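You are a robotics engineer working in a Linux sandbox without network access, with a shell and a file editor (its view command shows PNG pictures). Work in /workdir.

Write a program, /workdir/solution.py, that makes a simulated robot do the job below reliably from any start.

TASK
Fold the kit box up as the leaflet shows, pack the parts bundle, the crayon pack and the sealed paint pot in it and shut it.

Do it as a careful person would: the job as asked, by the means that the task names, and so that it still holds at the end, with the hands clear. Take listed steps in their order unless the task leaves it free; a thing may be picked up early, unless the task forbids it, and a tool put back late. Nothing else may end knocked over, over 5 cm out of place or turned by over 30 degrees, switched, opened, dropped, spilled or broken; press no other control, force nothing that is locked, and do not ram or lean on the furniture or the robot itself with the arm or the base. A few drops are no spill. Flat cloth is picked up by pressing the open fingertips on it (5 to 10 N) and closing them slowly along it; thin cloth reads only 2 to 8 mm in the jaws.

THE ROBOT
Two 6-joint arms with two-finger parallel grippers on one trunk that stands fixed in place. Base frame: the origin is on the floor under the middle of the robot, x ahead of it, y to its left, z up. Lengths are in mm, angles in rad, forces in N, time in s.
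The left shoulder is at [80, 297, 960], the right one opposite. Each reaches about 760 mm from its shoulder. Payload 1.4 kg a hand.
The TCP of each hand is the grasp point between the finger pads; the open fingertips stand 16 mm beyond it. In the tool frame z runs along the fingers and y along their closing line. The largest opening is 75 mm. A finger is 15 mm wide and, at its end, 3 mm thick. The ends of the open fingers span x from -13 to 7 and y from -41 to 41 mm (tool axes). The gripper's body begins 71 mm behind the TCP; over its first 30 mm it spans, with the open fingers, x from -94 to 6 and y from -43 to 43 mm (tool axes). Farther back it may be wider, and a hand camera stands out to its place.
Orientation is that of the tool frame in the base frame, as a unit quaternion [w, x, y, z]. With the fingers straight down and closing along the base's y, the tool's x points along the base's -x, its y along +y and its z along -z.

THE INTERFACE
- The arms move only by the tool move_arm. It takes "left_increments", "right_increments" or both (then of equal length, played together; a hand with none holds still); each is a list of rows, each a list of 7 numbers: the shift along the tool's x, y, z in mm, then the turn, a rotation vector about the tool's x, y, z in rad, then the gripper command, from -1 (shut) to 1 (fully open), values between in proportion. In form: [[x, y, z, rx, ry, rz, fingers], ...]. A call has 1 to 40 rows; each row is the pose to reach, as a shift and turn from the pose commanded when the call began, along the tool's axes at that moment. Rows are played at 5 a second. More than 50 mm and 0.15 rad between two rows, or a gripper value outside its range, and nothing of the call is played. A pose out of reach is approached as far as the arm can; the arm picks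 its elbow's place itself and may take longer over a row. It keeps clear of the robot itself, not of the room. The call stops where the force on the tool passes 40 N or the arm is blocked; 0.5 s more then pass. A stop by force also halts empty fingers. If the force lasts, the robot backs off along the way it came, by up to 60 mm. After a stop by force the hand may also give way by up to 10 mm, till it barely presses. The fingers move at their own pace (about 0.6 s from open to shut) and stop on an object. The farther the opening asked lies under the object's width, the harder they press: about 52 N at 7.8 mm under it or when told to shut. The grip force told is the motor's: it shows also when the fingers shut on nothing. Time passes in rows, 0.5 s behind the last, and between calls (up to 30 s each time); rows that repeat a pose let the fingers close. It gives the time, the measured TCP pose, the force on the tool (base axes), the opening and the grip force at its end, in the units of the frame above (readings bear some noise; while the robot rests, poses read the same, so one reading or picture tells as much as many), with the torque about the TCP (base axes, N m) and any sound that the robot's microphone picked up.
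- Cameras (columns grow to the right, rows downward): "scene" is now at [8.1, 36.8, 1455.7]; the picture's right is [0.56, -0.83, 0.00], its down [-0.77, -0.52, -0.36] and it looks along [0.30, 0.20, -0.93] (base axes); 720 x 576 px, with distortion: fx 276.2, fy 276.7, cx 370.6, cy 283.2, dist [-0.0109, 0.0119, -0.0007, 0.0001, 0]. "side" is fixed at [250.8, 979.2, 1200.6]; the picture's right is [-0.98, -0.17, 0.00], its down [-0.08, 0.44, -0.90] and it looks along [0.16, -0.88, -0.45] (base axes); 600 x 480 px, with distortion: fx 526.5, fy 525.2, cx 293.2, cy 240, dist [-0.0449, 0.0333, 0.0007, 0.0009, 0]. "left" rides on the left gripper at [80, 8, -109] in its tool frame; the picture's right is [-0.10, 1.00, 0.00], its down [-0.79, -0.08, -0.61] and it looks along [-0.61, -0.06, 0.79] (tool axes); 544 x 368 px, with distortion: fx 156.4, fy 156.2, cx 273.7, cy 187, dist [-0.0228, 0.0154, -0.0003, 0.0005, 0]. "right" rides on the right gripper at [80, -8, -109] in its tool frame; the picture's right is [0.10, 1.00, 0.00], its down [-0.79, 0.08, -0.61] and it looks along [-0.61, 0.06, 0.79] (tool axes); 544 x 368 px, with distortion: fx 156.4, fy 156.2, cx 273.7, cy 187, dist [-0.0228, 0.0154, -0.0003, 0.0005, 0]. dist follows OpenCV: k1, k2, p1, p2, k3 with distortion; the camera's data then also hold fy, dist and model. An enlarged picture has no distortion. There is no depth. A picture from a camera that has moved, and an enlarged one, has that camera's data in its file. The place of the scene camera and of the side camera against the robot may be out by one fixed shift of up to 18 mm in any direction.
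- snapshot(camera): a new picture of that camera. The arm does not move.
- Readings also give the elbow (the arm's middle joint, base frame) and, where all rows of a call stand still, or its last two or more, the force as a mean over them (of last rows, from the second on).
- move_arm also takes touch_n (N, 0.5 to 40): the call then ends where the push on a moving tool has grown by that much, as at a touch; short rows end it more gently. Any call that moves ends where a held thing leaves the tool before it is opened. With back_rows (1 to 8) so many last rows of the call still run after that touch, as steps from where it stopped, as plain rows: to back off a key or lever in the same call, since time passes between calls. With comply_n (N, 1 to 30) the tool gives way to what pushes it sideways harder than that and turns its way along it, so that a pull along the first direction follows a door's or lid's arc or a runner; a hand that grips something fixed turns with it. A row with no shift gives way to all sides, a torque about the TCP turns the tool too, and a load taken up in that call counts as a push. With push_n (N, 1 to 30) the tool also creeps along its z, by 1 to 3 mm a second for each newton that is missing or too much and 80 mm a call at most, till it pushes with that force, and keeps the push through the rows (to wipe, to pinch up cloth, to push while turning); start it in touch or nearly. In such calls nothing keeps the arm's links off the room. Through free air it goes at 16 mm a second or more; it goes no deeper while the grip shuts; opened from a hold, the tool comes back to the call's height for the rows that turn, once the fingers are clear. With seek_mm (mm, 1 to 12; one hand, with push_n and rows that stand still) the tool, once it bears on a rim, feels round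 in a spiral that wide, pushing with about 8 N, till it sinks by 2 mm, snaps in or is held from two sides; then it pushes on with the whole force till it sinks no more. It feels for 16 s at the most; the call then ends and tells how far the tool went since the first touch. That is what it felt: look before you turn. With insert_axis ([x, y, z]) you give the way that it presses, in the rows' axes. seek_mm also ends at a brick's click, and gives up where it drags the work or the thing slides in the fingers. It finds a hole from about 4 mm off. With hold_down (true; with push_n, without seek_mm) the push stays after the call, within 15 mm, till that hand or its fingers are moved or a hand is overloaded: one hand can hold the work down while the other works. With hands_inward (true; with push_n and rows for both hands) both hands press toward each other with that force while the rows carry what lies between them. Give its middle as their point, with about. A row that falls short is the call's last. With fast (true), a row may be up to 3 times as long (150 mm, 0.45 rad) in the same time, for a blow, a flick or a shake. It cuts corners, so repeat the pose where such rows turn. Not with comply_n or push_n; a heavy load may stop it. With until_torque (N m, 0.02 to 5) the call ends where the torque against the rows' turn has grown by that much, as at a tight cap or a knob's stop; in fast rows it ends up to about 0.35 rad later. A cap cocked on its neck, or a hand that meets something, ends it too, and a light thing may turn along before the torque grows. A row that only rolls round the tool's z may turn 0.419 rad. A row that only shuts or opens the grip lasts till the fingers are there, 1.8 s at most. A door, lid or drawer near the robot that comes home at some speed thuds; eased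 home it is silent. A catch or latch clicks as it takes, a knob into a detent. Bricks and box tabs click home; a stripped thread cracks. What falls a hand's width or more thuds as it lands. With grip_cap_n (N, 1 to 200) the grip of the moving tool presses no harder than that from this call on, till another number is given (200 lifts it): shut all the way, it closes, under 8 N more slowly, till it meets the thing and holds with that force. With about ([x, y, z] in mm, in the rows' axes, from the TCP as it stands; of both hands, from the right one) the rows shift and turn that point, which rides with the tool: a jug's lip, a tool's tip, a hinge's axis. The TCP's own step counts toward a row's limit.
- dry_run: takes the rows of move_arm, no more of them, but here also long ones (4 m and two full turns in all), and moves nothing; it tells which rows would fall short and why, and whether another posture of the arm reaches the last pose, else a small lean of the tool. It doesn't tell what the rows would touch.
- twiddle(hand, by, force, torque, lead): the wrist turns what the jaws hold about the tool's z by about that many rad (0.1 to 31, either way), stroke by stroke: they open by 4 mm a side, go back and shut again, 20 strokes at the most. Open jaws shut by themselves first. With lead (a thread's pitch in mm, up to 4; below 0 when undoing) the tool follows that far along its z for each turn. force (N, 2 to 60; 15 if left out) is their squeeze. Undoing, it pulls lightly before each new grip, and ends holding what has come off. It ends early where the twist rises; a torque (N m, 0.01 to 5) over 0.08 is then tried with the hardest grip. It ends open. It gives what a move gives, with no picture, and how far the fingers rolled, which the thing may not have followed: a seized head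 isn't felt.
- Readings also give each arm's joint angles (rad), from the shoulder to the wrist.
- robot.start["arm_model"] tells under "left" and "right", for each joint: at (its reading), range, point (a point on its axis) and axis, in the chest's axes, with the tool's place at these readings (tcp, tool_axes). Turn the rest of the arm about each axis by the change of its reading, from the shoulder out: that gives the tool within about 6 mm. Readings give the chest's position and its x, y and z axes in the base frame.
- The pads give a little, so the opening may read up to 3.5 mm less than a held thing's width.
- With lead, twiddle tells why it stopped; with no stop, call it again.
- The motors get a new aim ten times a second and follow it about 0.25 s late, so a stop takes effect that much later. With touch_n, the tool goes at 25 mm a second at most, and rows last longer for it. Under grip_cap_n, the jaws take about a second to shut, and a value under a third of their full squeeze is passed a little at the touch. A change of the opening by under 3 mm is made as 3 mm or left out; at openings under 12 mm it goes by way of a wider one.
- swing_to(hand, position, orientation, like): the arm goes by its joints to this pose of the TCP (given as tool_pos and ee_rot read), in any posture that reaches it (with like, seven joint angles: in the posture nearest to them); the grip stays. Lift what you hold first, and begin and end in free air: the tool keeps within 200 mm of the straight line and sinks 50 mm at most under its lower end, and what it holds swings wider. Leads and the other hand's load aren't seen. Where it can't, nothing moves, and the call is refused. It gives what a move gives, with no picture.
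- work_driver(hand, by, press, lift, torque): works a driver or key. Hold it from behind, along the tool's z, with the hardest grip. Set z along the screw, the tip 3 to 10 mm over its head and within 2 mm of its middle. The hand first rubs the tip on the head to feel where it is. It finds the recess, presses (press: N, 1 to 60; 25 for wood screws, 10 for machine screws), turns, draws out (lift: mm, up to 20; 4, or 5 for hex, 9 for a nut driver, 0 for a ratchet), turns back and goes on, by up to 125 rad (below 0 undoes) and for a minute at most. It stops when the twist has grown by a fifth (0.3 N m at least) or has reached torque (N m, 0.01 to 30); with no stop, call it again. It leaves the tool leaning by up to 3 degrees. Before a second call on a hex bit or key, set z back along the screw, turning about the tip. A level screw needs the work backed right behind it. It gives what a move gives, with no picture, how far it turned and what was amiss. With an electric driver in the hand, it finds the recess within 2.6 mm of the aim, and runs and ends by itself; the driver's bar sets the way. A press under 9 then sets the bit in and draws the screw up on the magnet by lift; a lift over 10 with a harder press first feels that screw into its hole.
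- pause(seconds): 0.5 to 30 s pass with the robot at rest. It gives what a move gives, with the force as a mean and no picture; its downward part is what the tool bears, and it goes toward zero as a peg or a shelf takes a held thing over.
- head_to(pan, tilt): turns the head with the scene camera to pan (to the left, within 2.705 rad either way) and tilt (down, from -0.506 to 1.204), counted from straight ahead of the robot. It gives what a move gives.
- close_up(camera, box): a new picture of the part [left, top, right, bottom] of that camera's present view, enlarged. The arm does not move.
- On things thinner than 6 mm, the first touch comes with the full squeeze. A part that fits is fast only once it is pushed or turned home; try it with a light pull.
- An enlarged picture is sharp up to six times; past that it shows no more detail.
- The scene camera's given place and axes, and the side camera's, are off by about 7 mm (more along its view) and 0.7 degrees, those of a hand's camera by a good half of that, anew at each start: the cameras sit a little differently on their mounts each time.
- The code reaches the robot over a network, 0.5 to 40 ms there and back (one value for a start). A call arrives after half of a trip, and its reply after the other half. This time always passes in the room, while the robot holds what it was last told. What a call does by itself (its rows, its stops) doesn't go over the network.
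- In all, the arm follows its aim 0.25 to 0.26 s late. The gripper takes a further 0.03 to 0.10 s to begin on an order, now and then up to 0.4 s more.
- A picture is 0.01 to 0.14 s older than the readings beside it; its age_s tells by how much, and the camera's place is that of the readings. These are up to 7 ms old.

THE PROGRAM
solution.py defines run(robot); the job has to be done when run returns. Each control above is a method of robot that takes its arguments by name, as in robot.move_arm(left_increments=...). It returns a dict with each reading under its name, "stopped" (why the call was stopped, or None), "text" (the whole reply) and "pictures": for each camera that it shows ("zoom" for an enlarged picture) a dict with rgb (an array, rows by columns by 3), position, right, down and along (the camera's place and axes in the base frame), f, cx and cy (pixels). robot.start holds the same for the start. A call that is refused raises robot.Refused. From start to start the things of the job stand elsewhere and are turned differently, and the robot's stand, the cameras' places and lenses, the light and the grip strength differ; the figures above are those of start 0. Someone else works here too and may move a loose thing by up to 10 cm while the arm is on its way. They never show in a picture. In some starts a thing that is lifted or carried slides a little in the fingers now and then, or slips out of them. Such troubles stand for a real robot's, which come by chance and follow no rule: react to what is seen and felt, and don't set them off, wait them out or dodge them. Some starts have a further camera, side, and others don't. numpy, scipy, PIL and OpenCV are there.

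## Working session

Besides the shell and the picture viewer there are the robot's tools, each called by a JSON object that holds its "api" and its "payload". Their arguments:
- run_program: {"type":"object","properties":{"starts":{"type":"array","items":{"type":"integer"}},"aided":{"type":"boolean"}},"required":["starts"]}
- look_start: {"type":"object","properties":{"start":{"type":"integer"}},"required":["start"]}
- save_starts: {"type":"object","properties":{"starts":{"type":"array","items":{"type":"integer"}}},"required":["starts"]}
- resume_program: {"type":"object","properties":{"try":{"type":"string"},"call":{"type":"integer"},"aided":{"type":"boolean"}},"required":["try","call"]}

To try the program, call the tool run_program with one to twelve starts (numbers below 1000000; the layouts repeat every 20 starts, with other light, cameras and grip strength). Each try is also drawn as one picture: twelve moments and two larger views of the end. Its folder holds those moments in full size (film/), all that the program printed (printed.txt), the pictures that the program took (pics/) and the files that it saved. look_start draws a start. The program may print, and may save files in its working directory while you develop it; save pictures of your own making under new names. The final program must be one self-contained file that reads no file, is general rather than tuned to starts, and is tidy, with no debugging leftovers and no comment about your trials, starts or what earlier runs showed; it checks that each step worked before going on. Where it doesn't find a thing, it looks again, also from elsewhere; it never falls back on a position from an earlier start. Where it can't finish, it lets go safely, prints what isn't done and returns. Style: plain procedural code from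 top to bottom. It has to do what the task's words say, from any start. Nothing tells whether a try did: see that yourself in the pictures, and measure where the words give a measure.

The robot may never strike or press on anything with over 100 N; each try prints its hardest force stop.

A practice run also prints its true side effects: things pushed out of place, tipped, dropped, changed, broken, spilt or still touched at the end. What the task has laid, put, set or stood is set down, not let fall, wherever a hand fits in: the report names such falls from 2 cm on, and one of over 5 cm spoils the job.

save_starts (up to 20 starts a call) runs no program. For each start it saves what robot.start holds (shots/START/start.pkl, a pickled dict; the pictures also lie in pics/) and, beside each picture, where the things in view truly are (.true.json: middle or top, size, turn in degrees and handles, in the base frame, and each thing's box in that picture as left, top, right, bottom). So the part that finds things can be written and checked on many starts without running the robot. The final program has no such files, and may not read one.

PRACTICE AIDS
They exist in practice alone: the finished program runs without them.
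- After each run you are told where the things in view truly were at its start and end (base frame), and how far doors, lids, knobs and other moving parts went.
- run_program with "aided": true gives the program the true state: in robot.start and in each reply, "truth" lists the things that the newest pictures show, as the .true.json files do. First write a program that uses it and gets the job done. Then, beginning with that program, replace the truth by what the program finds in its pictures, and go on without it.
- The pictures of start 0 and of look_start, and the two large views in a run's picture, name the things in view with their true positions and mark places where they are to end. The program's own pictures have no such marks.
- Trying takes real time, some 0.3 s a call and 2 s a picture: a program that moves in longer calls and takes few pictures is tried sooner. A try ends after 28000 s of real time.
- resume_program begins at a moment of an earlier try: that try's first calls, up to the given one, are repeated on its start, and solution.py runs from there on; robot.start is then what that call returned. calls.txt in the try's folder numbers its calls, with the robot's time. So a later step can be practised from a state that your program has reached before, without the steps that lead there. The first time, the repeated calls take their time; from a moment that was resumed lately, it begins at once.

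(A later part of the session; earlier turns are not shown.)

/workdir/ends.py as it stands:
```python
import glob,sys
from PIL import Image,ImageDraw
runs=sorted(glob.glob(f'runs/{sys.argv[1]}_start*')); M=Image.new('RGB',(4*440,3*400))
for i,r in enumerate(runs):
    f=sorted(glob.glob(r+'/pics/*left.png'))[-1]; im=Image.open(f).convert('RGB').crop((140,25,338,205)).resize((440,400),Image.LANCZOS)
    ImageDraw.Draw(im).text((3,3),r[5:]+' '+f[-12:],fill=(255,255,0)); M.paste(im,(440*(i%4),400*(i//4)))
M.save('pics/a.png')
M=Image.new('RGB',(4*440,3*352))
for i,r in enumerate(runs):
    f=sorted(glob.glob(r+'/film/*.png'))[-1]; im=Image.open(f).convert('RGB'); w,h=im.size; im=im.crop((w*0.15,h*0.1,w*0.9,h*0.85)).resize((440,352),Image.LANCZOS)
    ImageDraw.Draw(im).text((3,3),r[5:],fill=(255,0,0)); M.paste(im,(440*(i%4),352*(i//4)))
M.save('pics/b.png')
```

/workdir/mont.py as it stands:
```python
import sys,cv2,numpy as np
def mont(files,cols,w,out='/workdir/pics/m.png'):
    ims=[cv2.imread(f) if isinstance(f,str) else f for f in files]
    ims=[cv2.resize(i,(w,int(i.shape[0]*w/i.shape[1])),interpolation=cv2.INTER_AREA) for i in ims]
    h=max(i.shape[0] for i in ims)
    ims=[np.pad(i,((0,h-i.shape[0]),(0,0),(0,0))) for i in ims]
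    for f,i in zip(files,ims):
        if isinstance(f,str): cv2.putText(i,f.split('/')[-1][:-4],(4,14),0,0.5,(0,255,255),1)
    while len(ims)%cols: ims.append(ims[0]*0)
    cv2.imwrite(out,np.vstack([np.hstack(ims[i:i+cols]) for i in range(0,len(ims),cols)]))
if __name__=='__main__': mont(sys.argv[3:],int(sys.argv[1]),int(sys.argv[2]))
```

{"api": "run_program", "payload": {"starts": [260,261,262,263,264,265,266,267,268,269,270,273]}}

```text
start 260: the program ran to its end; ended at 1057 s after 524 calls; force stops 0; side effects: none; picture: runs/183_start260/film.png
truly, at the start (base frame, mm): kit box middle [360.0, 256.0, 741.0], turned 23.0 degrees; parts bundle middle [610.0, 120.0, 755.0], turned 31.0 degrees; kit box inside top [359.0, 257.0, 743.0], turned 23.0 degrees; crayon pack middle [652.0, 51.0, 755.0], turned 31.0 degrees; sealed paint pot middle [693.0, -17.0, 759.0], turned 31.0 degrees; kit box left side middle [256.0, 212.0, 741.0], turned to 0.0 degrees (shut 90.0, open 0.0); kit box back wall middle [321.0, 348.0, 741.0], turned to -0.0 degrees (shut 90.0, open 0.0); kit box left back ear middle [218.0, 304.0, 741.0], turned to 0.0 degrees (shut 90.0, open 0.0); kit box front wall middle [398.0, 163.0, 741.0], turned to -0.0 degrees (shut 90.0, open 0.0); kit box left front ear middle [295.0, 119.0, 741.0], turned to 0.0 degrees (shut 90.0, open 0.0); kit box wall top middle [407.0, 143.0, 741.0], turned to 0.0 degrees (shut 90.0, open 0.0); kit box inner wall middle [415.0, 123.0, 741.0], turned to 0.0 degrees (shut 90.0, open 0.0); kit box right side middle [464.0, 299.0, 741.0], turned to 0.0 degrees (shut 90.0, open 0.0); kit box right back ear middle [425.0, 391.0, 741.0], turned to 0.0 degrees (shut 90.0, open 0.0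); kit box right front ear middle [502.0, 206.0, 741.0], turned to 0.0 degrees (shut 90.0, open 0.0); kit box lid middle [284.0, 436.0, 741.0], turned to 0.0 degrees (shut 90.0, open 0.0)
truly, at the end (base frame, mm): kit box middle [383.0, 99.0, 741.0], turned 16.0 degrees; parts bundle middle [398.0, 133.0, 751.0], turned 15.0 degrees; kit box inside top [383.0, 101.0, 743.0], turned 16.0 degrees; crayon pack middle [424.0, 76.0, 751.0], turned 17.0 degrees; sealed paint pot middle [352.0, 72.0, 755.0], turned 25.0 degrees
truly, parts that move: kit box left side turns from 90 (shut) to 0 (open) degrees: 0 at the start, 0 to 144.7 on the way, 90.3 at the end; kit box back wall turns from 90 (shut) to 0 (open) degrees: -0 at the start, -1.8 to 91.7 on the way, 86.5 at the end; kit box left back ear turns from 90 (shut) to 0 (open) degrees: 0 at the start, -20 to 163.8 on the way, 89.5 at the end; kit box front wall turns from 90 (shut) to 0 (open) degrees: -0 at the start, -0 to 90.9 on the way, 89.2 at the end; kit box left front ear turns from 90 (shut) to 0 (open) degrees: 0 at the start, -19.6 to 142.3 on the way, 89.5 at the end; kit box wall top turns from 90 (shut) to 0 (open) degrees: 0 at the start, 0 to 98.5 on the way, 87.2 at the end; kit box inner wall turns from 90 (shut) to 0 (open) degrees: 0 at the start, 0 to 107.8 on the way, 91.7 at the end; kit box right side turns from 90 (shut) to 0 (open) degrees: 0 at the start, 0 to 152.4 on the way, 89.6 at the end
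93 s, fold side: the right side did not come off the table. Trying again.

start 261: the program ran to its end; ended at 910 s after 448 calls; force stops 0; side effects: none; picture: runs/183_start261/film.png
truly, at the start (base frame, mm): kit box middle [347.0, 184.0, 741.0], turned 37.0 degrees; parts bundle middle [618.0, -119.0, 755.0], turned -119.0 degrees; kit box inside top [346.0, 186.0, 743.0], turned 37.0 degrees; crayon pack middle [549.0, -79.0, 755.0], turned -119.0 degrees; sealed paint pot middle [479.0, -40.0, 759.0], turned -119.0 degrees; kit box left side middle [257.0, 117.0, 741.0], turned to 0.0 degrees (shut 90.0, open 0.0); kit box left front ear middle [318.0, 36.0, 741.0], turned to 0.0 degrees (shut 90.0, open 0.0); kit box front wall middle [407.0, 104.0, 741.0], turned to -0.0 degrees (shut 90.0, open 0.0); kit box wall top middle [421.0, 86.0, 741.0], turned to 0.0 degrees (shut 90.0, open 0.0); kit box inner wall middle [433.0, 69.0, 741.0], turned to 0.0 degrees (shut 90.0, open 0.0); kit box left back ear middle [198.0, 197.0, 741.0], turned to 0.0 degrees (shut 90.0, open 0.0); kit box back wall middle [287.0, 265.0, 741.0], turned to -0.0 degrees (shut 90.0, open 0.0); kit box right side middle [438.0, 252.0, 741.0], turned to 0.0 degrees (shut 90.0, open 0.0); kit box right front ear middle [498.0, 170.0, 741.0], turned to 0.0 degrees (shut 90.0, open 0.0); kit box right back ear middle [378.0, 331.0, 741.0], turned to 0.0 degrees (shut 90.0, open 0.0); kit box left lid wing middle [146.0, 281.0, 741.0], turned to 0.0 degrees (shut 90.0, open 0.0)
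truly, at the end (base frame, mm): kit box middle [444.0, 150.0, 741.0], turned 49.0 degrees; parts bundle middle [441.0, 193.0, 751.0], turned -131.0 degrees; kit box inside top [443.0, 151.0, 743.0], turned 49.0 degrees; crayon pack middle [490.0, 154.0, 751.0], turned -129.0 degrees; sealed paint pot middle [434.0, 103.0, 755.0], turned -103.0 degrees
truly, parts that move: kit box left side turns from 90 (shut) to 0 (open) degrees: 0 at the start, 0 to 144.6 on the way, 90.3 at the end; kit box left front ear turns from 90 (shut) to 0 (open) degrees: 0 at the start, -19.3 to 144.6 on the way, 89.5 at the end; kit box front wall turns from 90 (shut) to 0 (open) degrees: -0 at the start, -1.2 to 91.7 on the way, 89.2 at the end; kit box wall top turns from 90 (shut) to 0 (open) degrees: 0 at the start, -0.1 to 98.8 on the way, 89.1 at the end; kit box inner wall turns from 90 (shut) to 0 (open) degrees: 0 at the start, -0.1 to 111.4 on the way, 89.9 at the end; kit box left back ear turns from 90 (shut) to 0 (open) degrees: 0 at the start, -19.7 to 163 on the way, 89.2 at the end; kit box back wall turns from 90 (shut) to 0 (open) degrees: -0 at the start, -1.9 to 91.6 on the way, 86.2 at the end; kit box right side turns from 90 (shut) to 0 (open) degrees: 0 at the start, 0 to 152.8 on the way, 89.8 at the end
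98 s, fold side: the right side did not come off the table. Trying again.

start 262: the program ran to its end; ended at 1065 s after 543 calls; force stops 1, the hardest at 40 N; side effects: none; picture: runs/183_start262/film.png
truly, at the start (base frame, mm): kit box middle [422.0, 123.0, 741.0], turned 72.0 degrees; parts bundle middle [719.0, -111.0, 755.0], turned -63.0 degrees; kit box inside top [420.0, 123.0, 743.0], turned 72.0 degrees; crayon pack middle [648.0, -147.0, 755.0], turned -63.0 degrees; sealed paint pot middle [577.0, -183.0, 759.0], turned -63.0 degrees; kit box back wall middle [326.0, 155.0, 741.0], turned to -0.0 degrees (shut 90.0, open 0.0); kit box lid middle [236.0, 185.0, 741.0], turned to 0.0 degrees (shut 90.0, open 0.0); kit box left back ear middle [292.0, 48.0, 741.0], turned to 0.0 degrees (shut 90.0, open 0.0); kit box left lid wing middle [201.0, 87.0, 741.0], turned to 0.0 degrees (shut 90.0, open 0.0); kit box right back ear middle [363.0, 261.0, 741.0], turned to 0.0 degrees (shut 90.0, open 0.0); kit box right lid wing middle [266.0, 283.0, 741.0], turned to 0.0 degrees (shut 90.0, open 0.0); kit box lid flap middle [150.0, 213.0, 741.0], turned to 0.0 degrees (shut 90.0, open 0.0); kit box left side middle [386.0, 16.0, 741.0], turned to 0.0 degrees (shut 90.0, open 0.0); kit box right side middle [457.0, 230.0, 741.0], turned to 0.0 degrees (shut 90.0, open 0.0); kit box left front ear middle [482.0, -16.0, 741.0], turned to 0.0 degrees (shut 90.0, open 0.0); kit box front wall middle [517.0, 91.0, 741.0], turned to -0.0 degrees (shut 90.0, open 0.0)
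truly, at the end (base frame, mm): kit box middle [383.0, 149.0, 741.0], turned 30.0 degrees; parts bundle middle [396.0, 191.0, 751.0], turned 30.0 degrees; kit box inside top [382.0, 151.0, 743.0], turned 30.0 degrees; crayon pack middle [428.0, 136.0, 751.0], turned 30.0 degrees; sealed paint pot middle [353.0, 107.0, 755.0], turned -45.0 degrees
truly, parts that move: kit box back wall turns from 90 (shut) to 0 (open) degrees: -0 at the start, -2 to 91.8 on the way, 86.2 at the end; kit box lid turns from 90 (shut) to 0 (open) degrees: 0 at the start, -1.7 to 96.2 on the way, 96.2 at the end; kit box left back ear turns from 90 (shut) to 0 (open) degrees: 0 at the start, -26.7 to 160.5 on the way, 89.2 at the end; kit box left lid wing turns from 90 (shut) to 0 (open) degrees: 0 at the start, -0.3 to 159.7 on the way, 93 at the end; kit box right back ear turns from 90 (shut) to 0 (open) degrees: 0 at the start, -33.1 to 158.8 on the way, 89.2 at the end; kit box right lid wing turns from 90 (shut) to 0 (open) degrees: 0 at the start, -0.3 to 161.2 on the way, 93.3 at the end; kit box lid flap turns from 90 (shut) to 0 (open) degrees: 0 at the start, -17.5 to 114.8 on the way, 83 at the end; kit box left side turns from 90 (shut) to 0 (open) degrees: 0 at the start, 0 to 147.1 on the way, 89.8 at the end
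160 s, fold side: stopped in row 8 (left hand): the force on the tool passed its limit at 40 N (the readings are from after the stop). Trying again.

start 263: the program ran to its end; ended at 930 s after 461 calls; force stops 0; side effects: none; picture: runs/183_start263/film.png
truly, at the start (base frame, mm): kit box middle [323.0, 158.0, 741.0], turned 63.0 degrees; parts bundle middle [497.0, -6.0, 755.0], turned 34.0 degrees; kit box inside top [322.0, 159.0, 743.0], turned 63.0 degrees; crayon pack middle [542.0, -72.0, 755.0], turned 34.0 degrees; sealed paint pot middle [587.0, -138.0, 759.0], turned 34.0 degrees; kit box left front ear middle [362.0, 12.0, 741.0], turned to 0.0 degrees (shut 90.0, open 0.0); kit box back wall middle [234.0, 204.0, 741.0], turned to -0.0 degrees (shut 90.0, open 0.0); kit box left side middle [272.0, 58.0, 741.0], turned to 0.0 degrees (shut 90.0, open 0.0); kit box front wall middle [413.0, 112.0, 741.0], turned to -0.0 degrees (shut 90.0, open 0.0); kit box left back ear middle [184.0, 104.0, 741.0], turned to 0.0 degrees (shut 90.0, open 0.0); kit box right side middle [375.0, 258.0, 741.0], turned to 0.0 degrees (shut 90.0, open 0.0); kit box wall top middle [432.0, 102.0, 741.0], turned to 0.0 degrees (shut 90.0, open 0.0); kit box right back ear middle [287.0, 303.0, 741.0], turned to 0.0 degrees (shut 90.0, open 0.0); kit box inner wall middle [451.0, 92.0, 741.0], turned to 0.0 degrees (shut 90.0, open 0.0); kit box right front ear middle [465.0, 211.0, 741.0], turned to 0.0 degrees (shut 90.0, open 0.0); kit box lid middle [150.0, 248.0, 741.0], turned to -0.0 degrees (shut 90.0, open 0.0)
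truly, at the end (base frame, mm): kit box middle [398.0, 124.0, 741.0], turned 29.0 degrees; parts bundle middle [406.0, 164.0, 751.0], turned 29.0 degrees; kit box inside top [397.0, 126.0, 743.0], turned 29.0 degrees; crayon pack middle [441.0, 109.0, 751.0], turned 30.0 degrees; sealed paint pot middle [366.0, 80.0, 755.0], turned 47.0 degrees
truly, parts that move: kit box left front ear turns from 90 (shut) to 0 (open) degrees: 0 at the start, -20.6 to 142.2 on the way, 89.4 at the end; kit box back wall turns from 90 (shut) to 0 (open) degrees: -0 at the start, -1.9 to 91.8 on the way, 86.5 at the end; kit box left side turns from 90 (shut) to 0 (open) degrees: 0 at the start, 0 to 145 on the way, 89.5 at the end; kit box front wall turns from 90 (shut) to 0 (open) degrees: -0 at the start, -0.1 to 91.4 on the way, 89.2 at the end; kit box left back ear turns from 90 (shut) to 0 (open) degrees: 0 at the start, -21 to 165.8 on the way, 89.6 at the end; kit box right side turns from 90 (shut) to 0 (open) degrees: 0 at the start, 0 to 150.8 on the way, 89.5 at the end; kit box wall top turns from 90 (shut) to 0 (open) degrees: 0 at the start, 0 to 98.3 on the way, 84.9 at the end; kit box right back ear turns from 90 (shut) to 0 (open) degrees: 0 at the start, -39.3 to 163.6 on the way, 89.2 at the end
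418 s, fold ear: out of reach. Trying again.

start 264: the program ran to its end; ended at 1000 s after 474 calls; force stops 0; side effects: none; picture: runs/183_start264/film.png
truly, at the start (base frame, mm): kit box middle [431.0, 137.0, 741.0], turned 54.0 degrees; parts bundle middle [594.0, -34.0, 755.0], turned 146.0 degrees; kit box inside top [430.0, 138.0, 743.0], turned 54.0 degrees; crayon pack middle [639.0, 33.0, 755.0], turned 146.0 degrees; sealed paint pot middle [684.0, 99.0, 759.0], turned 146.0 degrees; kit box back wall middle [350.0, 196.0, 741.0], turned to -0.0 degrees (shut 90.0, open 0.0); kit box lid middle [274.0, 253.0, 741.0], turned to 0.0 degrees (shut 90.0, open 0.0); kit box left back ear middle [285.0, 105.0, 741.0], turned to 0.0 degrees (shut 90.0, open 0.0); kit box left front ear middle [446.0, -13.0, 741.0], turned to 0.0 degrees (shut 90.0, open 0.0); kit box right back ear middle [418.0, 286.0, 741.0], turned to 0.0 degrees (shut 90.0, open 0.0); kit box left side middle [365.0, 46.0, 741.0], turned to 0.0 degrees (shut 90.0, open 0.0); kit box left lid wing middle [211.0, 171.0, 741.0], turned to 0.0 degrees (shut 90.0, open 0.0); kit box right lid wing middle [333.0, 337.0, 741.0], turned to 0.0 degrees (shut 90.0, open 0.0); kit box right side middle [498.0, 228.0, 741.0], turned to 0.0 degrees (shut 90.0, open 0.0); kit box lid flap middle [201.0, 306.0, 741.0], turned to 0.0 degrees (shut 90.0, open 0.0); kit box front wall middle [512.0, 78.0, 741.0], turned to -0.0 degrees (shut 90.0, open 0.0)
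truly, at the end (base frame, mm): kit box middle [441.0, 144.0, 741.0], turned 45.0 degrees; parts bundle middle [437.0, 188.0, 751.0], turned -135.0 degrees; kit box inside top [440.0, 145.0, 743.0], turned 45.0 degrees; crayon pack middle [484.0, 141.0, 751.0], turned -135.0 degrees; sealed paint pot middle [436.0, 107.0, 755.0], turned -153.0 degrees
truly, parts that move: kit box back wall turns from 90 (shut) to 0 (open) degrees: -0 at the start, -2.1 to 91.2 on the way, 86.2 at the end; kit box lid turns from 90 (shut) to 0 (open) degrees: 0 at the start, -0.3 to 96.2 on the way, 96.2 at the end; kit box left back ear turns from 90 (shut) to 0 (open) degrees: 0 at the start, -22.9 to 164.8 on the way, 89.2 at the end; kit box left front ear turns from 90 (shut) to 0 (open) degrees: 0 at the start, -22.4 to 149.9 on the way, 89.4 at the end; kit box right back ear turns from 90 (shut) to 0 (open) degrees: 0 at the start, -36.7 to 160.3 on the way, 89.2 at the end; kit box left side turns from 90 (shut) to 0 (open) degrees: 0 at the start, 0 to 145.8 on the way, 89.6 at the end; kit box left lid wing turns from 90 (shut) to 0 (open) degrees: 0 at the start, -0.1 to 161.4 on the way, 92.8 at the end; kit box right lid wing turns from 90 (shut) to 0 (open) degrees: 0 at the start, 0 to 157.8 on the way, 92.2 at the end

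start 265: the program ran to its end; ended at 921 s after 452 calls; force stops 0; side effects: none; picture: runs/183_start265/film.png
truly, at the start (base frame, mm): kit box middle [300.0, 151.0, 741.0], turned 25.0 degrees; parts bundle middle [443.0, -64.0, 755.0], turned 108.0 degrees; kit box inside top [299.0, 152.0, 743.0], turned 25.0 degrees; crayon pack middle [519.0, -39.0, 755.0], turned 108.0 degrees; sealed paint pot middle [595.0, -15.0, 759.0], turned 108.0 degrees; kit box back wall middle [257.0, 242.0, 741.0], turned to -0.0 degrees (shut 90.0, open 0.0); kit box right back ear middle [359.0, 288.0, 741.0], turned to 0.0 degrees (shut 90.0, open 0.0); kit box right side middle [402.0, 199.0, 741.0], turned to 0.0 degrees (shut 90.0, open 0.0); box leaflet middle [465.0, 420.0, 873.0], turned -41.0 degrees; kit box lid middle [217.0, 328.0, 741.0], turned to 0.0 degrees (shut 90.0, open 0.0); kit box right lid wing middle [310.0, 374.0, 741.0], turned to 0.0 degrees (shut 90.0, open 0.0); kit box front wall middle [342.0, 60.0, 741.0], turned to -0.0 degrees (shut 90.0, open 0.0); kit box right front ear middle [444.0, 107.0, 741.0], turned to 0.0 degrees (shut 90.0, open 0.0); kit box left back ear middle [156.0, 193.0, 741.0], turned to 0.0 degrees (shut 90.0, open 0.0); kit box left side middle [198.0, 103.0, 741.0], turned to 0.0 degrees (shut 90.0, open 0.0); kit box wall top middle [352.0, 40.0, 741.0], turned to 0.0 degrees (shut 90.0, open 0.0)
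truly, at the end (base frame, mm): kit box middle [416.0, 117.0, 741.0], turned 28.0 degrees; parts bundle middle [418.0, 154.0, 751.0], turned -149.0 degrees; kit box inside top [415.0, 118.0, 743.0], turned 28.0 degrees; crayon pack middle [459.0, 99.0, 751.0], turned -151.0 degrees; sealed paint pot middle [388.0, 69.0, 755.0], turned 109.0 degrees; box leaflet middle [475.0, 435.0, 873.0], turned -42.0 degrees
truly, parts that move: kit box back wall turns from 90 (shut) to 0 (open) degrees: -0 at the start, -1.9 to 91.3 on the way, 86.3 at the end; kit box right back ear turns from 90 (shut) to 0 (open) degrees: 0 at the start, -46.7 to 164.4 on the way, 89.2 at the end; kit box right side turns from 90 (shut) to 0 (open) degrees: 0 at the start, 0 to 153 on the way, 89.6 at the end; kit box lid turns from 90 (shut) to 0 (open) degrees: 0 at the start, -0.5 to 96.1 on the way, 96.1 at the end; kit box right lid wing turns from 90 (shut) to 0 (open) degrees: 0 at the start, 0 to 163.3 on the way, 93.3 at the end; kit box front wall turns from 90 (shut) to 0 (open) degrees: -0 at the start, -0 to 90.9 on the way, 89.2 at the end; kit box right front ear turns from 90 (shut) to 0 (open) degrees: 0 at the start, -46.2 to 149.6 on the way, 89.4 at the end; kit box left back ear turns from 90 (shut) to 0 (open) degrees: 0 at the start, -22.5 to 162.5 on the way, 89.4 at the end

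start 266: the program ran to its end; ended at 902 s after 450 calls; force stops 0; side effects: none; picture: runs/183_start266/film.png
truly, at the start (base frame, mm): kit box middle [407.0, 193.0, 741.0], turned 52.0 degrees; parts bundle middle [517.0, -70.0, 755.0], turned 140.0 degrees; kit box inside top [405.0, 194.0, 743.0], turned 52.0 degrees; crayon pack middle [569.0, -9.0, 755.0], turned 140.0 degrees; sealed paint pot middle [620.0, 52.0, 759.0], turned 140.0 degrees; kit box back wall middle [327.0, 254.0, 741.0], turned to -0.0 degrees (shut 90.0, open 0.0); kit box lid middle [252.0, 312.0, 741.0], turned to 0.0 degrees (shut 90.0, open 0.0); kit box left back ear middle [259.0, 164.0, 741.0], turned to 0.0 degrees (shut 90.0, open 0.0); kit box right back ear middle [396.0, 342.0, 741.0], turned to 0.0 degrees (shut 90.0, open 0.0); kit box left lid wing middle [187.0, 231.0, 741.0], turned to 0.0 degrees (shut 90.0, open 0.0); kit box right lid wing middle [313.0, 395.0, 741.0], turned to 0.0 degrees (shut 90.0, open 0.0); kit box left side middle [338.0, 103.0, 741.0], turned to 0.0 degrees (shut 90.0, open 0.0); kit box right side middle [475.0, 282.0, 741.0], turned to 0.0 degrees (shut 90.0, open 0.0); kit box lid flap middle [180.0, 367.0, 741.0], turned to 0.0 degrees (shut 90.0, open 0.0); kit box front wall middle [486.0, 131.0, 741.0], turned to -0.0 degrees (shut 90.0, open 0.0); kit box wall top middle [503.0, 118.0, 741.0], turned to 0.0 degrees (shut 90.0, open 0.0)
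truly, at the end (base frame, mm): kit box middle [399.0, 114.0, 741.0], turned 17.0 degrees; parts bundle middle [415.0, 155.0, 751.0], turned -164.0 degrees; kit box inside top [398.0, 115.0, 743.0], turned 17.0 degrees; crayon pack middle [437.0, 91.0, 751.0], turned -165.0 degrees; sealed paint pot middle [346.0, 72.0, 755.0], turned -175.0 degrees
truly, parts that move: kit box back wall turns from 90 (shut) to 0 (open) degrees: -0 at the start, -2.1 to 91.8 on the way, 86.5 at the end; kit box lid turns from 90 (shut) to 0 (open) degrees: 0 at the start, -0.6 to 95.9 on the way, 95.9 at the end; kit box left back ear turns from 90 (shut) to 0 (open) degrees: 0 at the start, -20.3 to 162.6 on the way, 89.2 at the end; kit box right back ear turns from 90 (shut) to 0 (open) degrees: 0 at the start, -39.1 to 167.6 on the way, 89.4 at the end; kit box left lid wing turns from 90 (shut) to 0 (open) degrees: 0 at the start, -0.2 to 159.5 on the way, 91.8 at the end; kit box right lid wing turns from 90 (shut) to 0 (open) degrees: 0 at the start, 0 to 159.3 on the way, 93.3 at the end; kit box left side turns from 90 (shut) to 0 (open) degrees: 0 at the start, 0 to 144.8 on the way, 89.5 at the end; kit box right side turns from 90 (shut) to 0 (open) degrees: 0 at the start, 0 to 150.9 on the way, 90.7 at the end

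start 267: the program ran to its end; ended at 1113 s after 536 calls; force stops 0; side effects: none; picture: runs/183_start267/film.png
truly, at the start (base frame, mm): kit box middle [380.0, 55.0, 741.0], turned 29.0 degrees; parts bundle middle [650.0, -102.0, 755.0], turned -53.0 degrees; kit box inside top [380.0, 57.0, 743.0], turned 29.0 degrees; crayon pack middle [586.0, -151.0, 755.0], turned -53.0 degrees; sealed paint pot middle [523.0, -199.0, 759.0], turned -53.0 degrees; kit box back wall middle [332.0, 143.0, 741.0], turned to -0.0 degrees (shut 90.0, open 0.0); kit box left back ear middle [234.0, 88.0, 741.0], turned to 0.0 degrees (shut 90.0, open 0.0); kit box left side middle [282.0, 1.0, 741.0], turned to 0.0 degrees (shut 90.0, open 0.0); kit box lid middle [287.0, 226.0, 741.0], turned to 0.0 degrees (shut 90.0, open 0.0); kit box right back ear middle [431.0, 196.0, 741.0], turned to 0.0 degrees (shut 90.0, open 0.0); kit box left lid wing middle [195.0, 179.0, 741.0], turned to 0.0 degrees (shut 90.0, open 0.0); kit box right side middle [479.0, 109.0, 741.0], turned to 0.0 degrees (shut 90.0, open 0.0); kit box right lid wing middle [376.0, 278.0, 741.0], turned to 0.0 degrees (shut 90.0, open 0.0); kit box front wall middle [429.0, -33.0, 741.0], turned to -0.0 degrees (shut 90.0, open 0.0); kit box left front ear middle [331.0, -87.0, 741.0], turned to 0.0 degrees (shut 90.0, open 0.0); kit box wall top middle [439.0, -52.0, 741.0], turned to 0.0 degrees (shut 90.0, open 0.0)
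truly, at the end (base frame, mm): kit box middle [459.0, 79.0, 741.0], turned 42.0 degrees; parts bundle middle [466.0, 124.0, 751.0], turned 43.0 degrees; kit box inside top [458.0, 80.0, 743.0], turned 42.0 degrees; crayon pack middle [504.0, 71.0, 751.0], turned 44.0 degrees; sealed paint pot middle [445.0, 32.0, 755.0], turned -22.0 degrees; t-shirt leaflet middle [362.0, 899.0, 873.0], turned -45.0 degrees
truly, parts that move: kit box back wall turns from 90 (shut) to 0 (open) degrees: -0 at the start, -0.9 to 91.8 on the way, 86.2 at the end; kit box left back ear turns from 90 (shut) to 0 (open) degrees: 0 at the start, -27 to 162.7 on the way, 89.2 at the end; kit box left side turns from 90 (shut) to 0 (open) degrees: 0 at the start, 0 to 147.2 on the way, 90.5 at the end; kit box lid turns from 90 (shut) to 0 (open) degrees: 0 at the start, -1.3 to 96.2 on the way, 96.2 at the end; kit box right back ear turns from 90 (shut) to 0 (open) degrees: 0 at the start, -41.3 to 164.9 on the way, 89.2 at the end; kit box left lid wing turns from 90 (shut) to 0 (open) degrees: 0 at the start, -0.1 to 158.2 on the way, 91.9 at the end; kit box right side turns from 90 (shut) to 0 (open) degrees: 0 at the start, 0 to 151.4 on the way, 89.9 at the end; kit box right lid wing turns from 90 (shut) to 0 (open) degrees: 0 at the start, 0 to 161.2 on the way, 93.1 at the end
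103 s, fold side: the right side did not come off the table. Trying again.
145 s, fold side: the right side did not come off the table. Trying again.
281 s, fold side: the left side did not come off the table. Trying again.
323 s, fold side: the left side did not come off the table. Trying again.

start 268: the program ran to its end; ended at 1086 s after 543 calls; force stops 0; side effects: none; picture: runs/183_start268/film.png
truly, at the start (base frame, mm): kit box middle [393.0, 165.0, 741.0], turned 44.0 degrees; parts bundle middle [636.0, -227.0, 755.0], turned -166.0 degrees; kit box inside top [392.0, 167.0, 743.0], turned 44.0 degrees; crayon pack middle [617.0, -149.0, 755.0], turned -166.0 degrees; sealed paint pot middle [598.0, -71.0, 759.0], turned -166.0 degrees; kit box left side middle [312.0, 88.0, 741.0], turned to 0.0 degrees (shut 90.0, open 0.0); kit box left back ear middle [243.0, 160.0, 741.0], turned to 0.0 degrees (shut 90.0, open 0.0); kit box left front ear middle [382.0, 15.0, 741.0], turned to 0.0 degrees (shut 90.0, open 0.0); kit box back wall middle [324.0, 238.0, 741.0], turned to -0.0 degrees (shut 90.0, open 0.0); kit box front wall middle [462.0, 93.0, 741.0], turned to -0.0 degrees (shut 90.0, open 0.0); kit box wall top middle [477.0, 77.0, 741.0], turned to 0.0 degrees (shut 90.0, open 0.0); kit box inner wall middle [492.0, 62.0, 741.0], turned to 0.0 degrees (shut 90.0, open 0.0); kit box left lid wing middle [182.0, 237.0, 741.0], turned to 0.0 degrees (shut 90.0, open 0.0); kit box lid middle [258.0, 307.0, 741.0], turned to 0.0 degrees (shut 90.0, open 0.0); kit box right side middle [474.0, 243.0, 741.0], turned to 0.0 degrees (shut 90.0, open 0.0); kit box right back ear middle [405.0, 315.0, 741.0], turned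 to 0.0 degrees (shut 90.0, open 0.0)
truly, at the end (base frame, mm): kit box middle [467.0, 101.0, 741.0], turned 49.0 degrees; parts bundle middle [459.0, 137.0, 751.0], turned -129.0 degrees; kit box inside top [466.0, 102.0, 743.0], turned 49.0 degrees; crayon pack middle [508.0, 97.0, 751.0], turned -131.0 degrees; sealed paint pot middle [450.0, 47.0, 755.0], turned -139.0 degrees
truly, parts that move: kit box left side turns from 90 (shut) to 0 (open) degrees: 0 at the start, 0 to 145.7 on the way, 89.7 at the end; kit box left back ear turns from 90 (shut) to 0 (open) degrees: 0 at the start, -22.9 to 164.7 on the way, 94.1 at the end; kit box left front ear turns from 90 (shut) to 0 (open) degrees: 0 at the start, -22.4 to 145 on the way, 89.4 at the end; kit box back wall turns from 90 (shut) to 0 (open) degrees: -0 at the start, -2 to 91 on the way, 86.9 at the end; kit box front wall turns from 90 (shut) to 0 (open) degrees: -0 at the start, -0 to 91.3 on the way, 89.2 at the end; kit box wall top turns from 90 (shut) to 0 (open) degrees: 0 at the start, 0 to 98.6 on the way, 88.3 at the end; kit box inner wall turns from 90 (shut) to 0 (open) degrees: 0 at the start, 0 to 110.2 on the way, 90.6 at the end; kit box left lid wing turns from 90 (shut) to 0 (open) degrees: 0 at the start, -0.2 to 157.5 on the way, 92.6 at the end
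102 s, fold side: the right side did not come off the table. Trying again.
144 s, fold side: the right side did not come off the table. Trying again.
229 s, fold side: the right side did not come up. Trying again.
332 s, fold side: the left side did not come off the table. Trying again.

start 269: the program ran to its end; ended at 1010 s after 502 calls; force stops 0; side effects: none; picture: runs/183_start269/film.png
truly, at the start (base frame, mm): kit box middle [341.0, 171.0, 741.0], turned 47.0 degrees; parts bundle middle [614.0, 2.0, 755.0], turned -5.0 degrees; kit box inside top [340.0, 172.0, 743.0], turned 47.0 degrees; crayon pack middle [607.0, -78.0, 755.0], turned -5.0 degrees; sealed paint pot middle [600.0, -157.0, 759.0], turned -5.0 degrees; kit box back wall middle [268.0, 239.0, 741.0], turned to -0.0 degrees (shut 90.0, open 0.0); kit box right side middle [418.0, 253.0, 741.0], turned to 0.0 degrees (shut 90.0, open 0.0); kit box right back ear middle [345.0, 321.0, 741.0], turned to 0.0 degrees (shut 90.0, open 0.0); kit box front wall middle [415.0, 102.0, 741.0], turned to -0.0 degrees (shut 90.0, open 0.0); kit box left side middle [265.0, 88.0, 741.0], turned to 0.0 degrees (shut 90.0, open 0.0); kit box left back ear middle [192.0, 156.0, 741.0], turned to 0.0 degrees (shut 90.0, open 0.0); kit box lid middle [199.0, 304.0, 741.0], turned to 0.0 degrees (shut 90.0, open 0.0); kit box wall top middle [431.0, 87.0, 741.0], turned to 0.0 degrees (shut 90.0, open 0.0); kit box right front ear middle [492.0, 184.0, 741.0], turned to 0.0 degrees (shut 90.0, open 0.0); kit box right lid wing middle [267.0, 381.0, 741.0], turned to 0.0 degrees (shut 90.0, open 0.0); kit box inner wall middle [446.0, 73.0, 741.0], turned to 0.0 degrees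 (shut 90.0, open 0.0)
truly, at the end (base frame, mm): kit box middle [444.0, 104.0, 741.0], turned 35.0 degrees; parts bundle middle [446.0, 147.0, 751.0], turned 36.0 degrees; kit box inside top [443.0, 105.0, 743.0], turned 35.0 degrees; crayon pack middle [482.0, 95.0, 751.0], turned 35.0 degrees; sealed paint pot middle [415.0, 59.0, 755.0], turned 17.0 degrees
truly, parts that move: kit box back wall turns from 90 (shut) to 0 (open) degrees: -0 at the start, -0.6 to 91.8 on the way, 86.2 at the end; kit box right side turns from 90 (shut) to 0 (open) degrees: 0 at the start, 0 to 151.3 on the way, 89.9 at the end; kit box right back ear turns from 90 (shut) to 0 (open) degrees: 0 at the start, -41.1 to 161.3 on the way, 89.2 at the end; kit box front wall turns from 90 (shut) to 0 (open) degrees: -0 at the start, -0 to 91.7 on the way, 89.2 at the end; kit box left side turns from 90 (shut) to 0 (open) degrees: 0 at the start, 0 to 146.6 on the way, 89.6 at the end; kit box left back ear turns from 90 (shut) to 0 (open) degrees: 0 at the start, -25.3 to 162.8 on the way, 89.2 at the end; kit box lid turns from 90 (shut) to 0 (open) degrees: 0 at the start, -1.6 to 96.2 on the way, 96.2 at the end; kit box wall top turns from 90 (shut) to 0 (open) degrees: 0 at the start, 0 to 98.6 on the way, 85.9 at the end
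232 s, fold ear: the left front ear does not stay in. Trying again.

start 270: the program ran to its end; ended at 1082 s after 522 calls; force stops 0; side effects: none; picture: runs/183_start270/film.png
truly, at the start (base frame, mm): kit box middle [404.0, 273.0, 741.0], turned 20.0 degrees; parts bundle middle [659.0, 115.0, 755.0], turned -43.0 degrees; kit box inside top [403.0, 275.0, 743.0], turned 20.0 degrees; crayon pack middle [604.0, 57.0, 755.0], turned -43.0 degrees; sealed paint pot middle [549.0, -1.0, 759.0], turned -43.0 degrees; kit box left side middle [298.0, 235.0, 741.0], turned to 0.0 degrees (shut 90.0, open 0.0); kit box left front ear middle [332.0, 140.0, 741.0], turned to 0.0 degrees (shut 90.0, open 0.0); kit box front wall middle [437.0, 179.0, 741.0], turned to -0.0 degrees (shut 90.0, open 0.0); kit box left back ear middle [265.0, 329.0, 741.0], turned to 0.0 degrees (shut 90.0, open 0.0); kit box wall top middle [445.0, 158.0, 741.0], turned to 0.0 degrees (shut 90.0, open 0.0); kit box inner wall middle [452.0, 138.0, 741.0], turned to 0.0 degrees (shut 90.0, open 0.0); kit box back wall middle [370.0, 368.0, 741.0], turned to -0.0 degrees (shut 90.0, open 0.0); kit box right side middle [510.0, 311.0, 741.0], turned to 0.0 degrees (shut 90.0, open 0.0); kit box right front ear middle [543.0, 216.0, 741.0], turned to 0.0 degrees (shut 90.0, open 0.0); kit box left lid wing middle [240.0, 425.0, 741.0], turned to 0.0 degrees (shut 90.0, open 0.0); kit box right back ear middle [476.0, 404.0, 741.0], turned to 0.0 degrees (shut 90.0, open 0.0)
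truly, at the end (base frame, mm): kit box middle [423.0, 138.0, 741.0], turned 36.0 degrees; parts bundle middle [427.0, 177.0, 751.0], turned 34.0 degrees; kit box inside top [422.0, 140.0, 743.0], turned 36.0 degrees; crayon pack middle [465.0, 128.0, 751.0], turned 36.0 degrees; sealed paint pot middle [396.0, 93.0, 755.0], turned -38.0 degrees
truly, parts that move: kit box left side turns from 90 (shut) to 0 (open) degrees: 0 at the start, 0 to 144.5 on the way, 90.1 at the end; kit box left front ear turns from 90 (shut) to 0 (open) degrees: 0 at the start, -19.1 to 144.4 on the way, 89.5 at the end; kit box front wall turns from 90 (shut) to 0 (open) degrees: -0 at the start, -0 to 91 on the way, 89.2 at the end; kit box left back ear turns from 90 (shut) to 0 (open) degrees: 0 at the start, -19.5 to 162.8 on the way, 89.7 at the end; kit box wall top turns from 90 (shut) to 0 (open) degrees: 0 at the start, 0 to 98.6 on the way, 87.6 at the end; kit box inner wall turns from 90 (shut) to 0 (open) degrees: 0 at the start, 0 to 106.2 on the way, 91.3 at the end; kit box back wall turns from 90 (shut) to 0 (open) degrees: -0 at the start, -1.8 to 91.7 on the way, 86.3 at the end; kit box right side turns from 90 (shut) to 0 (open) degrees: 0 at the start, 0 to 152.5 on the way, 89.5 at the end
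98 s, fold side: the right side did not come off the table. Trying again.
220 s, fold side: the left side did not come off the table. Trying again.
260 s, fold side: the left side did not come off the table. Trying again.

start 273: the program ran to its end; ended at 1082 s after 555 calls; force stops 1, the hardest at 40 N; side effects: none; picture: runs/183_start273/film.png
truly, at the start (base frame, mm): kit box middle [333.0, 202.0, 741.0], turned 69.0 degrees; parts bundle middle [655.0, -74.0, 755.0], turned -141.0 degrees; kit box inside top [332.0, 203.0, 743.0], turned 69.0 degrees; crayon pack middle [605.0, -11.0, 755.0], turned -141.0 degrees; sealed paint pot middle [555.0, 51.0, 759.0], turned -141.0 degrees; kit box left front ear middle [388.0, 61.0, 741.0], turned to 0.0 degrees (shut 90.0, open 0.0); kit box back wall middle [239.0, 237.0, 741.0], turned to -0.0 degrees (shut 90.0, open 0.0); kit box right side middle [373.0, 307.0, 741.0], turned to 0.0 degrees (shut 90.0, open 0.0); kit box right back ear middle [280.0, 342.0, 741.0], turned to 0.0 degrees (shut 90.0, open 0.0); kit box left side middle [293.0, 97.0, 741.0], turned to 0.0 degrees (shut 90.0, open 0.0); kit box front wall middle [427.0, 167.0, 741.0], turned to -0.0 degrees (shut 90.0, open 0.0); kit box right front ear middle [467.0, 272.0, 741.0], turned to 0.0 degrees (shut 90.0, open 0.0); kit box lid middle [151.0, 271.0, 741.0], turned to 0.0 degrees (shut 90.0, open 0.0); kit box left back ear middle [201.0, 132.0, 741.0], turned to 0.0 degrees (shut 90.0, open 0.0); kit box wall top middle [447.0, 159.0, 741.0], turned to 0.0 degrees (shut 90.0, open 0.0); kit box right lid wing middle [185.0, 369.0, 741.0], turned to 0.0 degrees (shut 90.0, open 0.0)
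truly, at the end (base frame, mm): kit box middle [399.0, 141.0, 741.0], turned 21.0 degrees; parts bundle middle [416.0, 182.0, 751.0], turned -159.0 degrees; kit box inside top [399.0, 142.0, 743.0], turned 21.0 degrees; crayon pack middle [438.0, 120.0, 751.0], turned -159.0 degrees; sealed paint pot middle [367.0, 107.0, 755.0], turned -153.0 degrees; kit box left back ear middle [303.0, 187.0, 760.0], turned to 89.2 degrees (shut 90.0, open 0.0)
truly, parts that move: kit box left front ear turns from 90 (shut) to 0 (open) degrees: 0 at the start, -16.3 to 155.7 on the way, 89.5 at the end; kit box back wall turns from 90 (shut) to 0 (open) degrees: -0 at the start, -1.9 to 91.2 on the way, 86.2 at the end; kit box right side turns from 90 (shut) to 0 (open) degrees: 0 at the start, 0 to 150.8 on the way, 89.6 at the end; kit box right back ear turns from 90 (shut) to 0 (open) degrees: 0 at the start, -39.4 to 167.7 on the way, 89.2 at the end; kit box left side turns from 90 (shut) to 0 (open) degrees: 0 at the start, 0 to 143.4 on the way, 90 at the end; kit box front wall turns from 90 (shut) to 0 (open) degrees: -0 at the start, -0 to 91.3 on the way, 89.2 at the end; kit box right front ear turns from 90 (shut) to 0 (open) degrees: 0 at the start, -38.8 to 139 on the way, 89.4 at the end; kit box lid turns from 90 (shut) to 0 (open) degrees: 0 at the start, -0.5 to 96.3 on the way, 96.3 at the end
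95 s, fold side: the right side did not come off the table. Trying again.
218 s, fold side: the left side did not come off the table. Trying again.
285 s, fold side: stopped in row 17 (left hand): the force on the tool passed its limit at 40 N (the readings are from after the stop). Trying again.
```

```bash
cd /workdir; python3 ends.py 183; cmp solution.py sol_v11.py && cmp solution.py runs/183_start273/solution.py && echo same; grep -l "Not done" runs/183_*/printed.txt; python3 mont.py 4 470 $(for d in runs/183_*; do ls $d/film/*.png | tail -1; done); grep -n "#" solution.py; grep -n "^import\|^from" solution.py
```

```text
same
17:# The arm: lengths in mm, joint limits, and how its soft joints behave.
26:# Balls (middle in the tool's frame, radius) that hold a hand, and the front edge (x, z) of the shelf that bears the arms.
332:# The kit box in its own frame (u across, v toward the lid), measured flat: each panel's parent, a point
333:# of its hinge, the heading in which it lies from that hinge, and its outline.
367:# The tints of all that lies on the table, against the table's blue.
802:# Places (x, y, heading) to which the box may be carried.
806:# For each try at a side: whether a hard crease comes first, and by how many degrees the outer fingertip dips.
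1011:EAR_PATHS = {  # From the wall's corner, inward and outward: the pinned tip, the lean, and the other tip's way and tilt.
1145:        # A hard push makes the ears give way: they must spring back before the top comes down on them.
1284:# How far out the lid's top edge is, and the fingertip's way from upright on: the angle, its distance from the hinge, the lean.
1529:# The goods: length, width and height, and the place in the box.
6:import re
8:import numpy as np
9:import cv2
10:from scipy.ndimage import map_coordinates
11:from scipy.optimize import least_squares
12:from scipy.spatial.transform import Rotation
```

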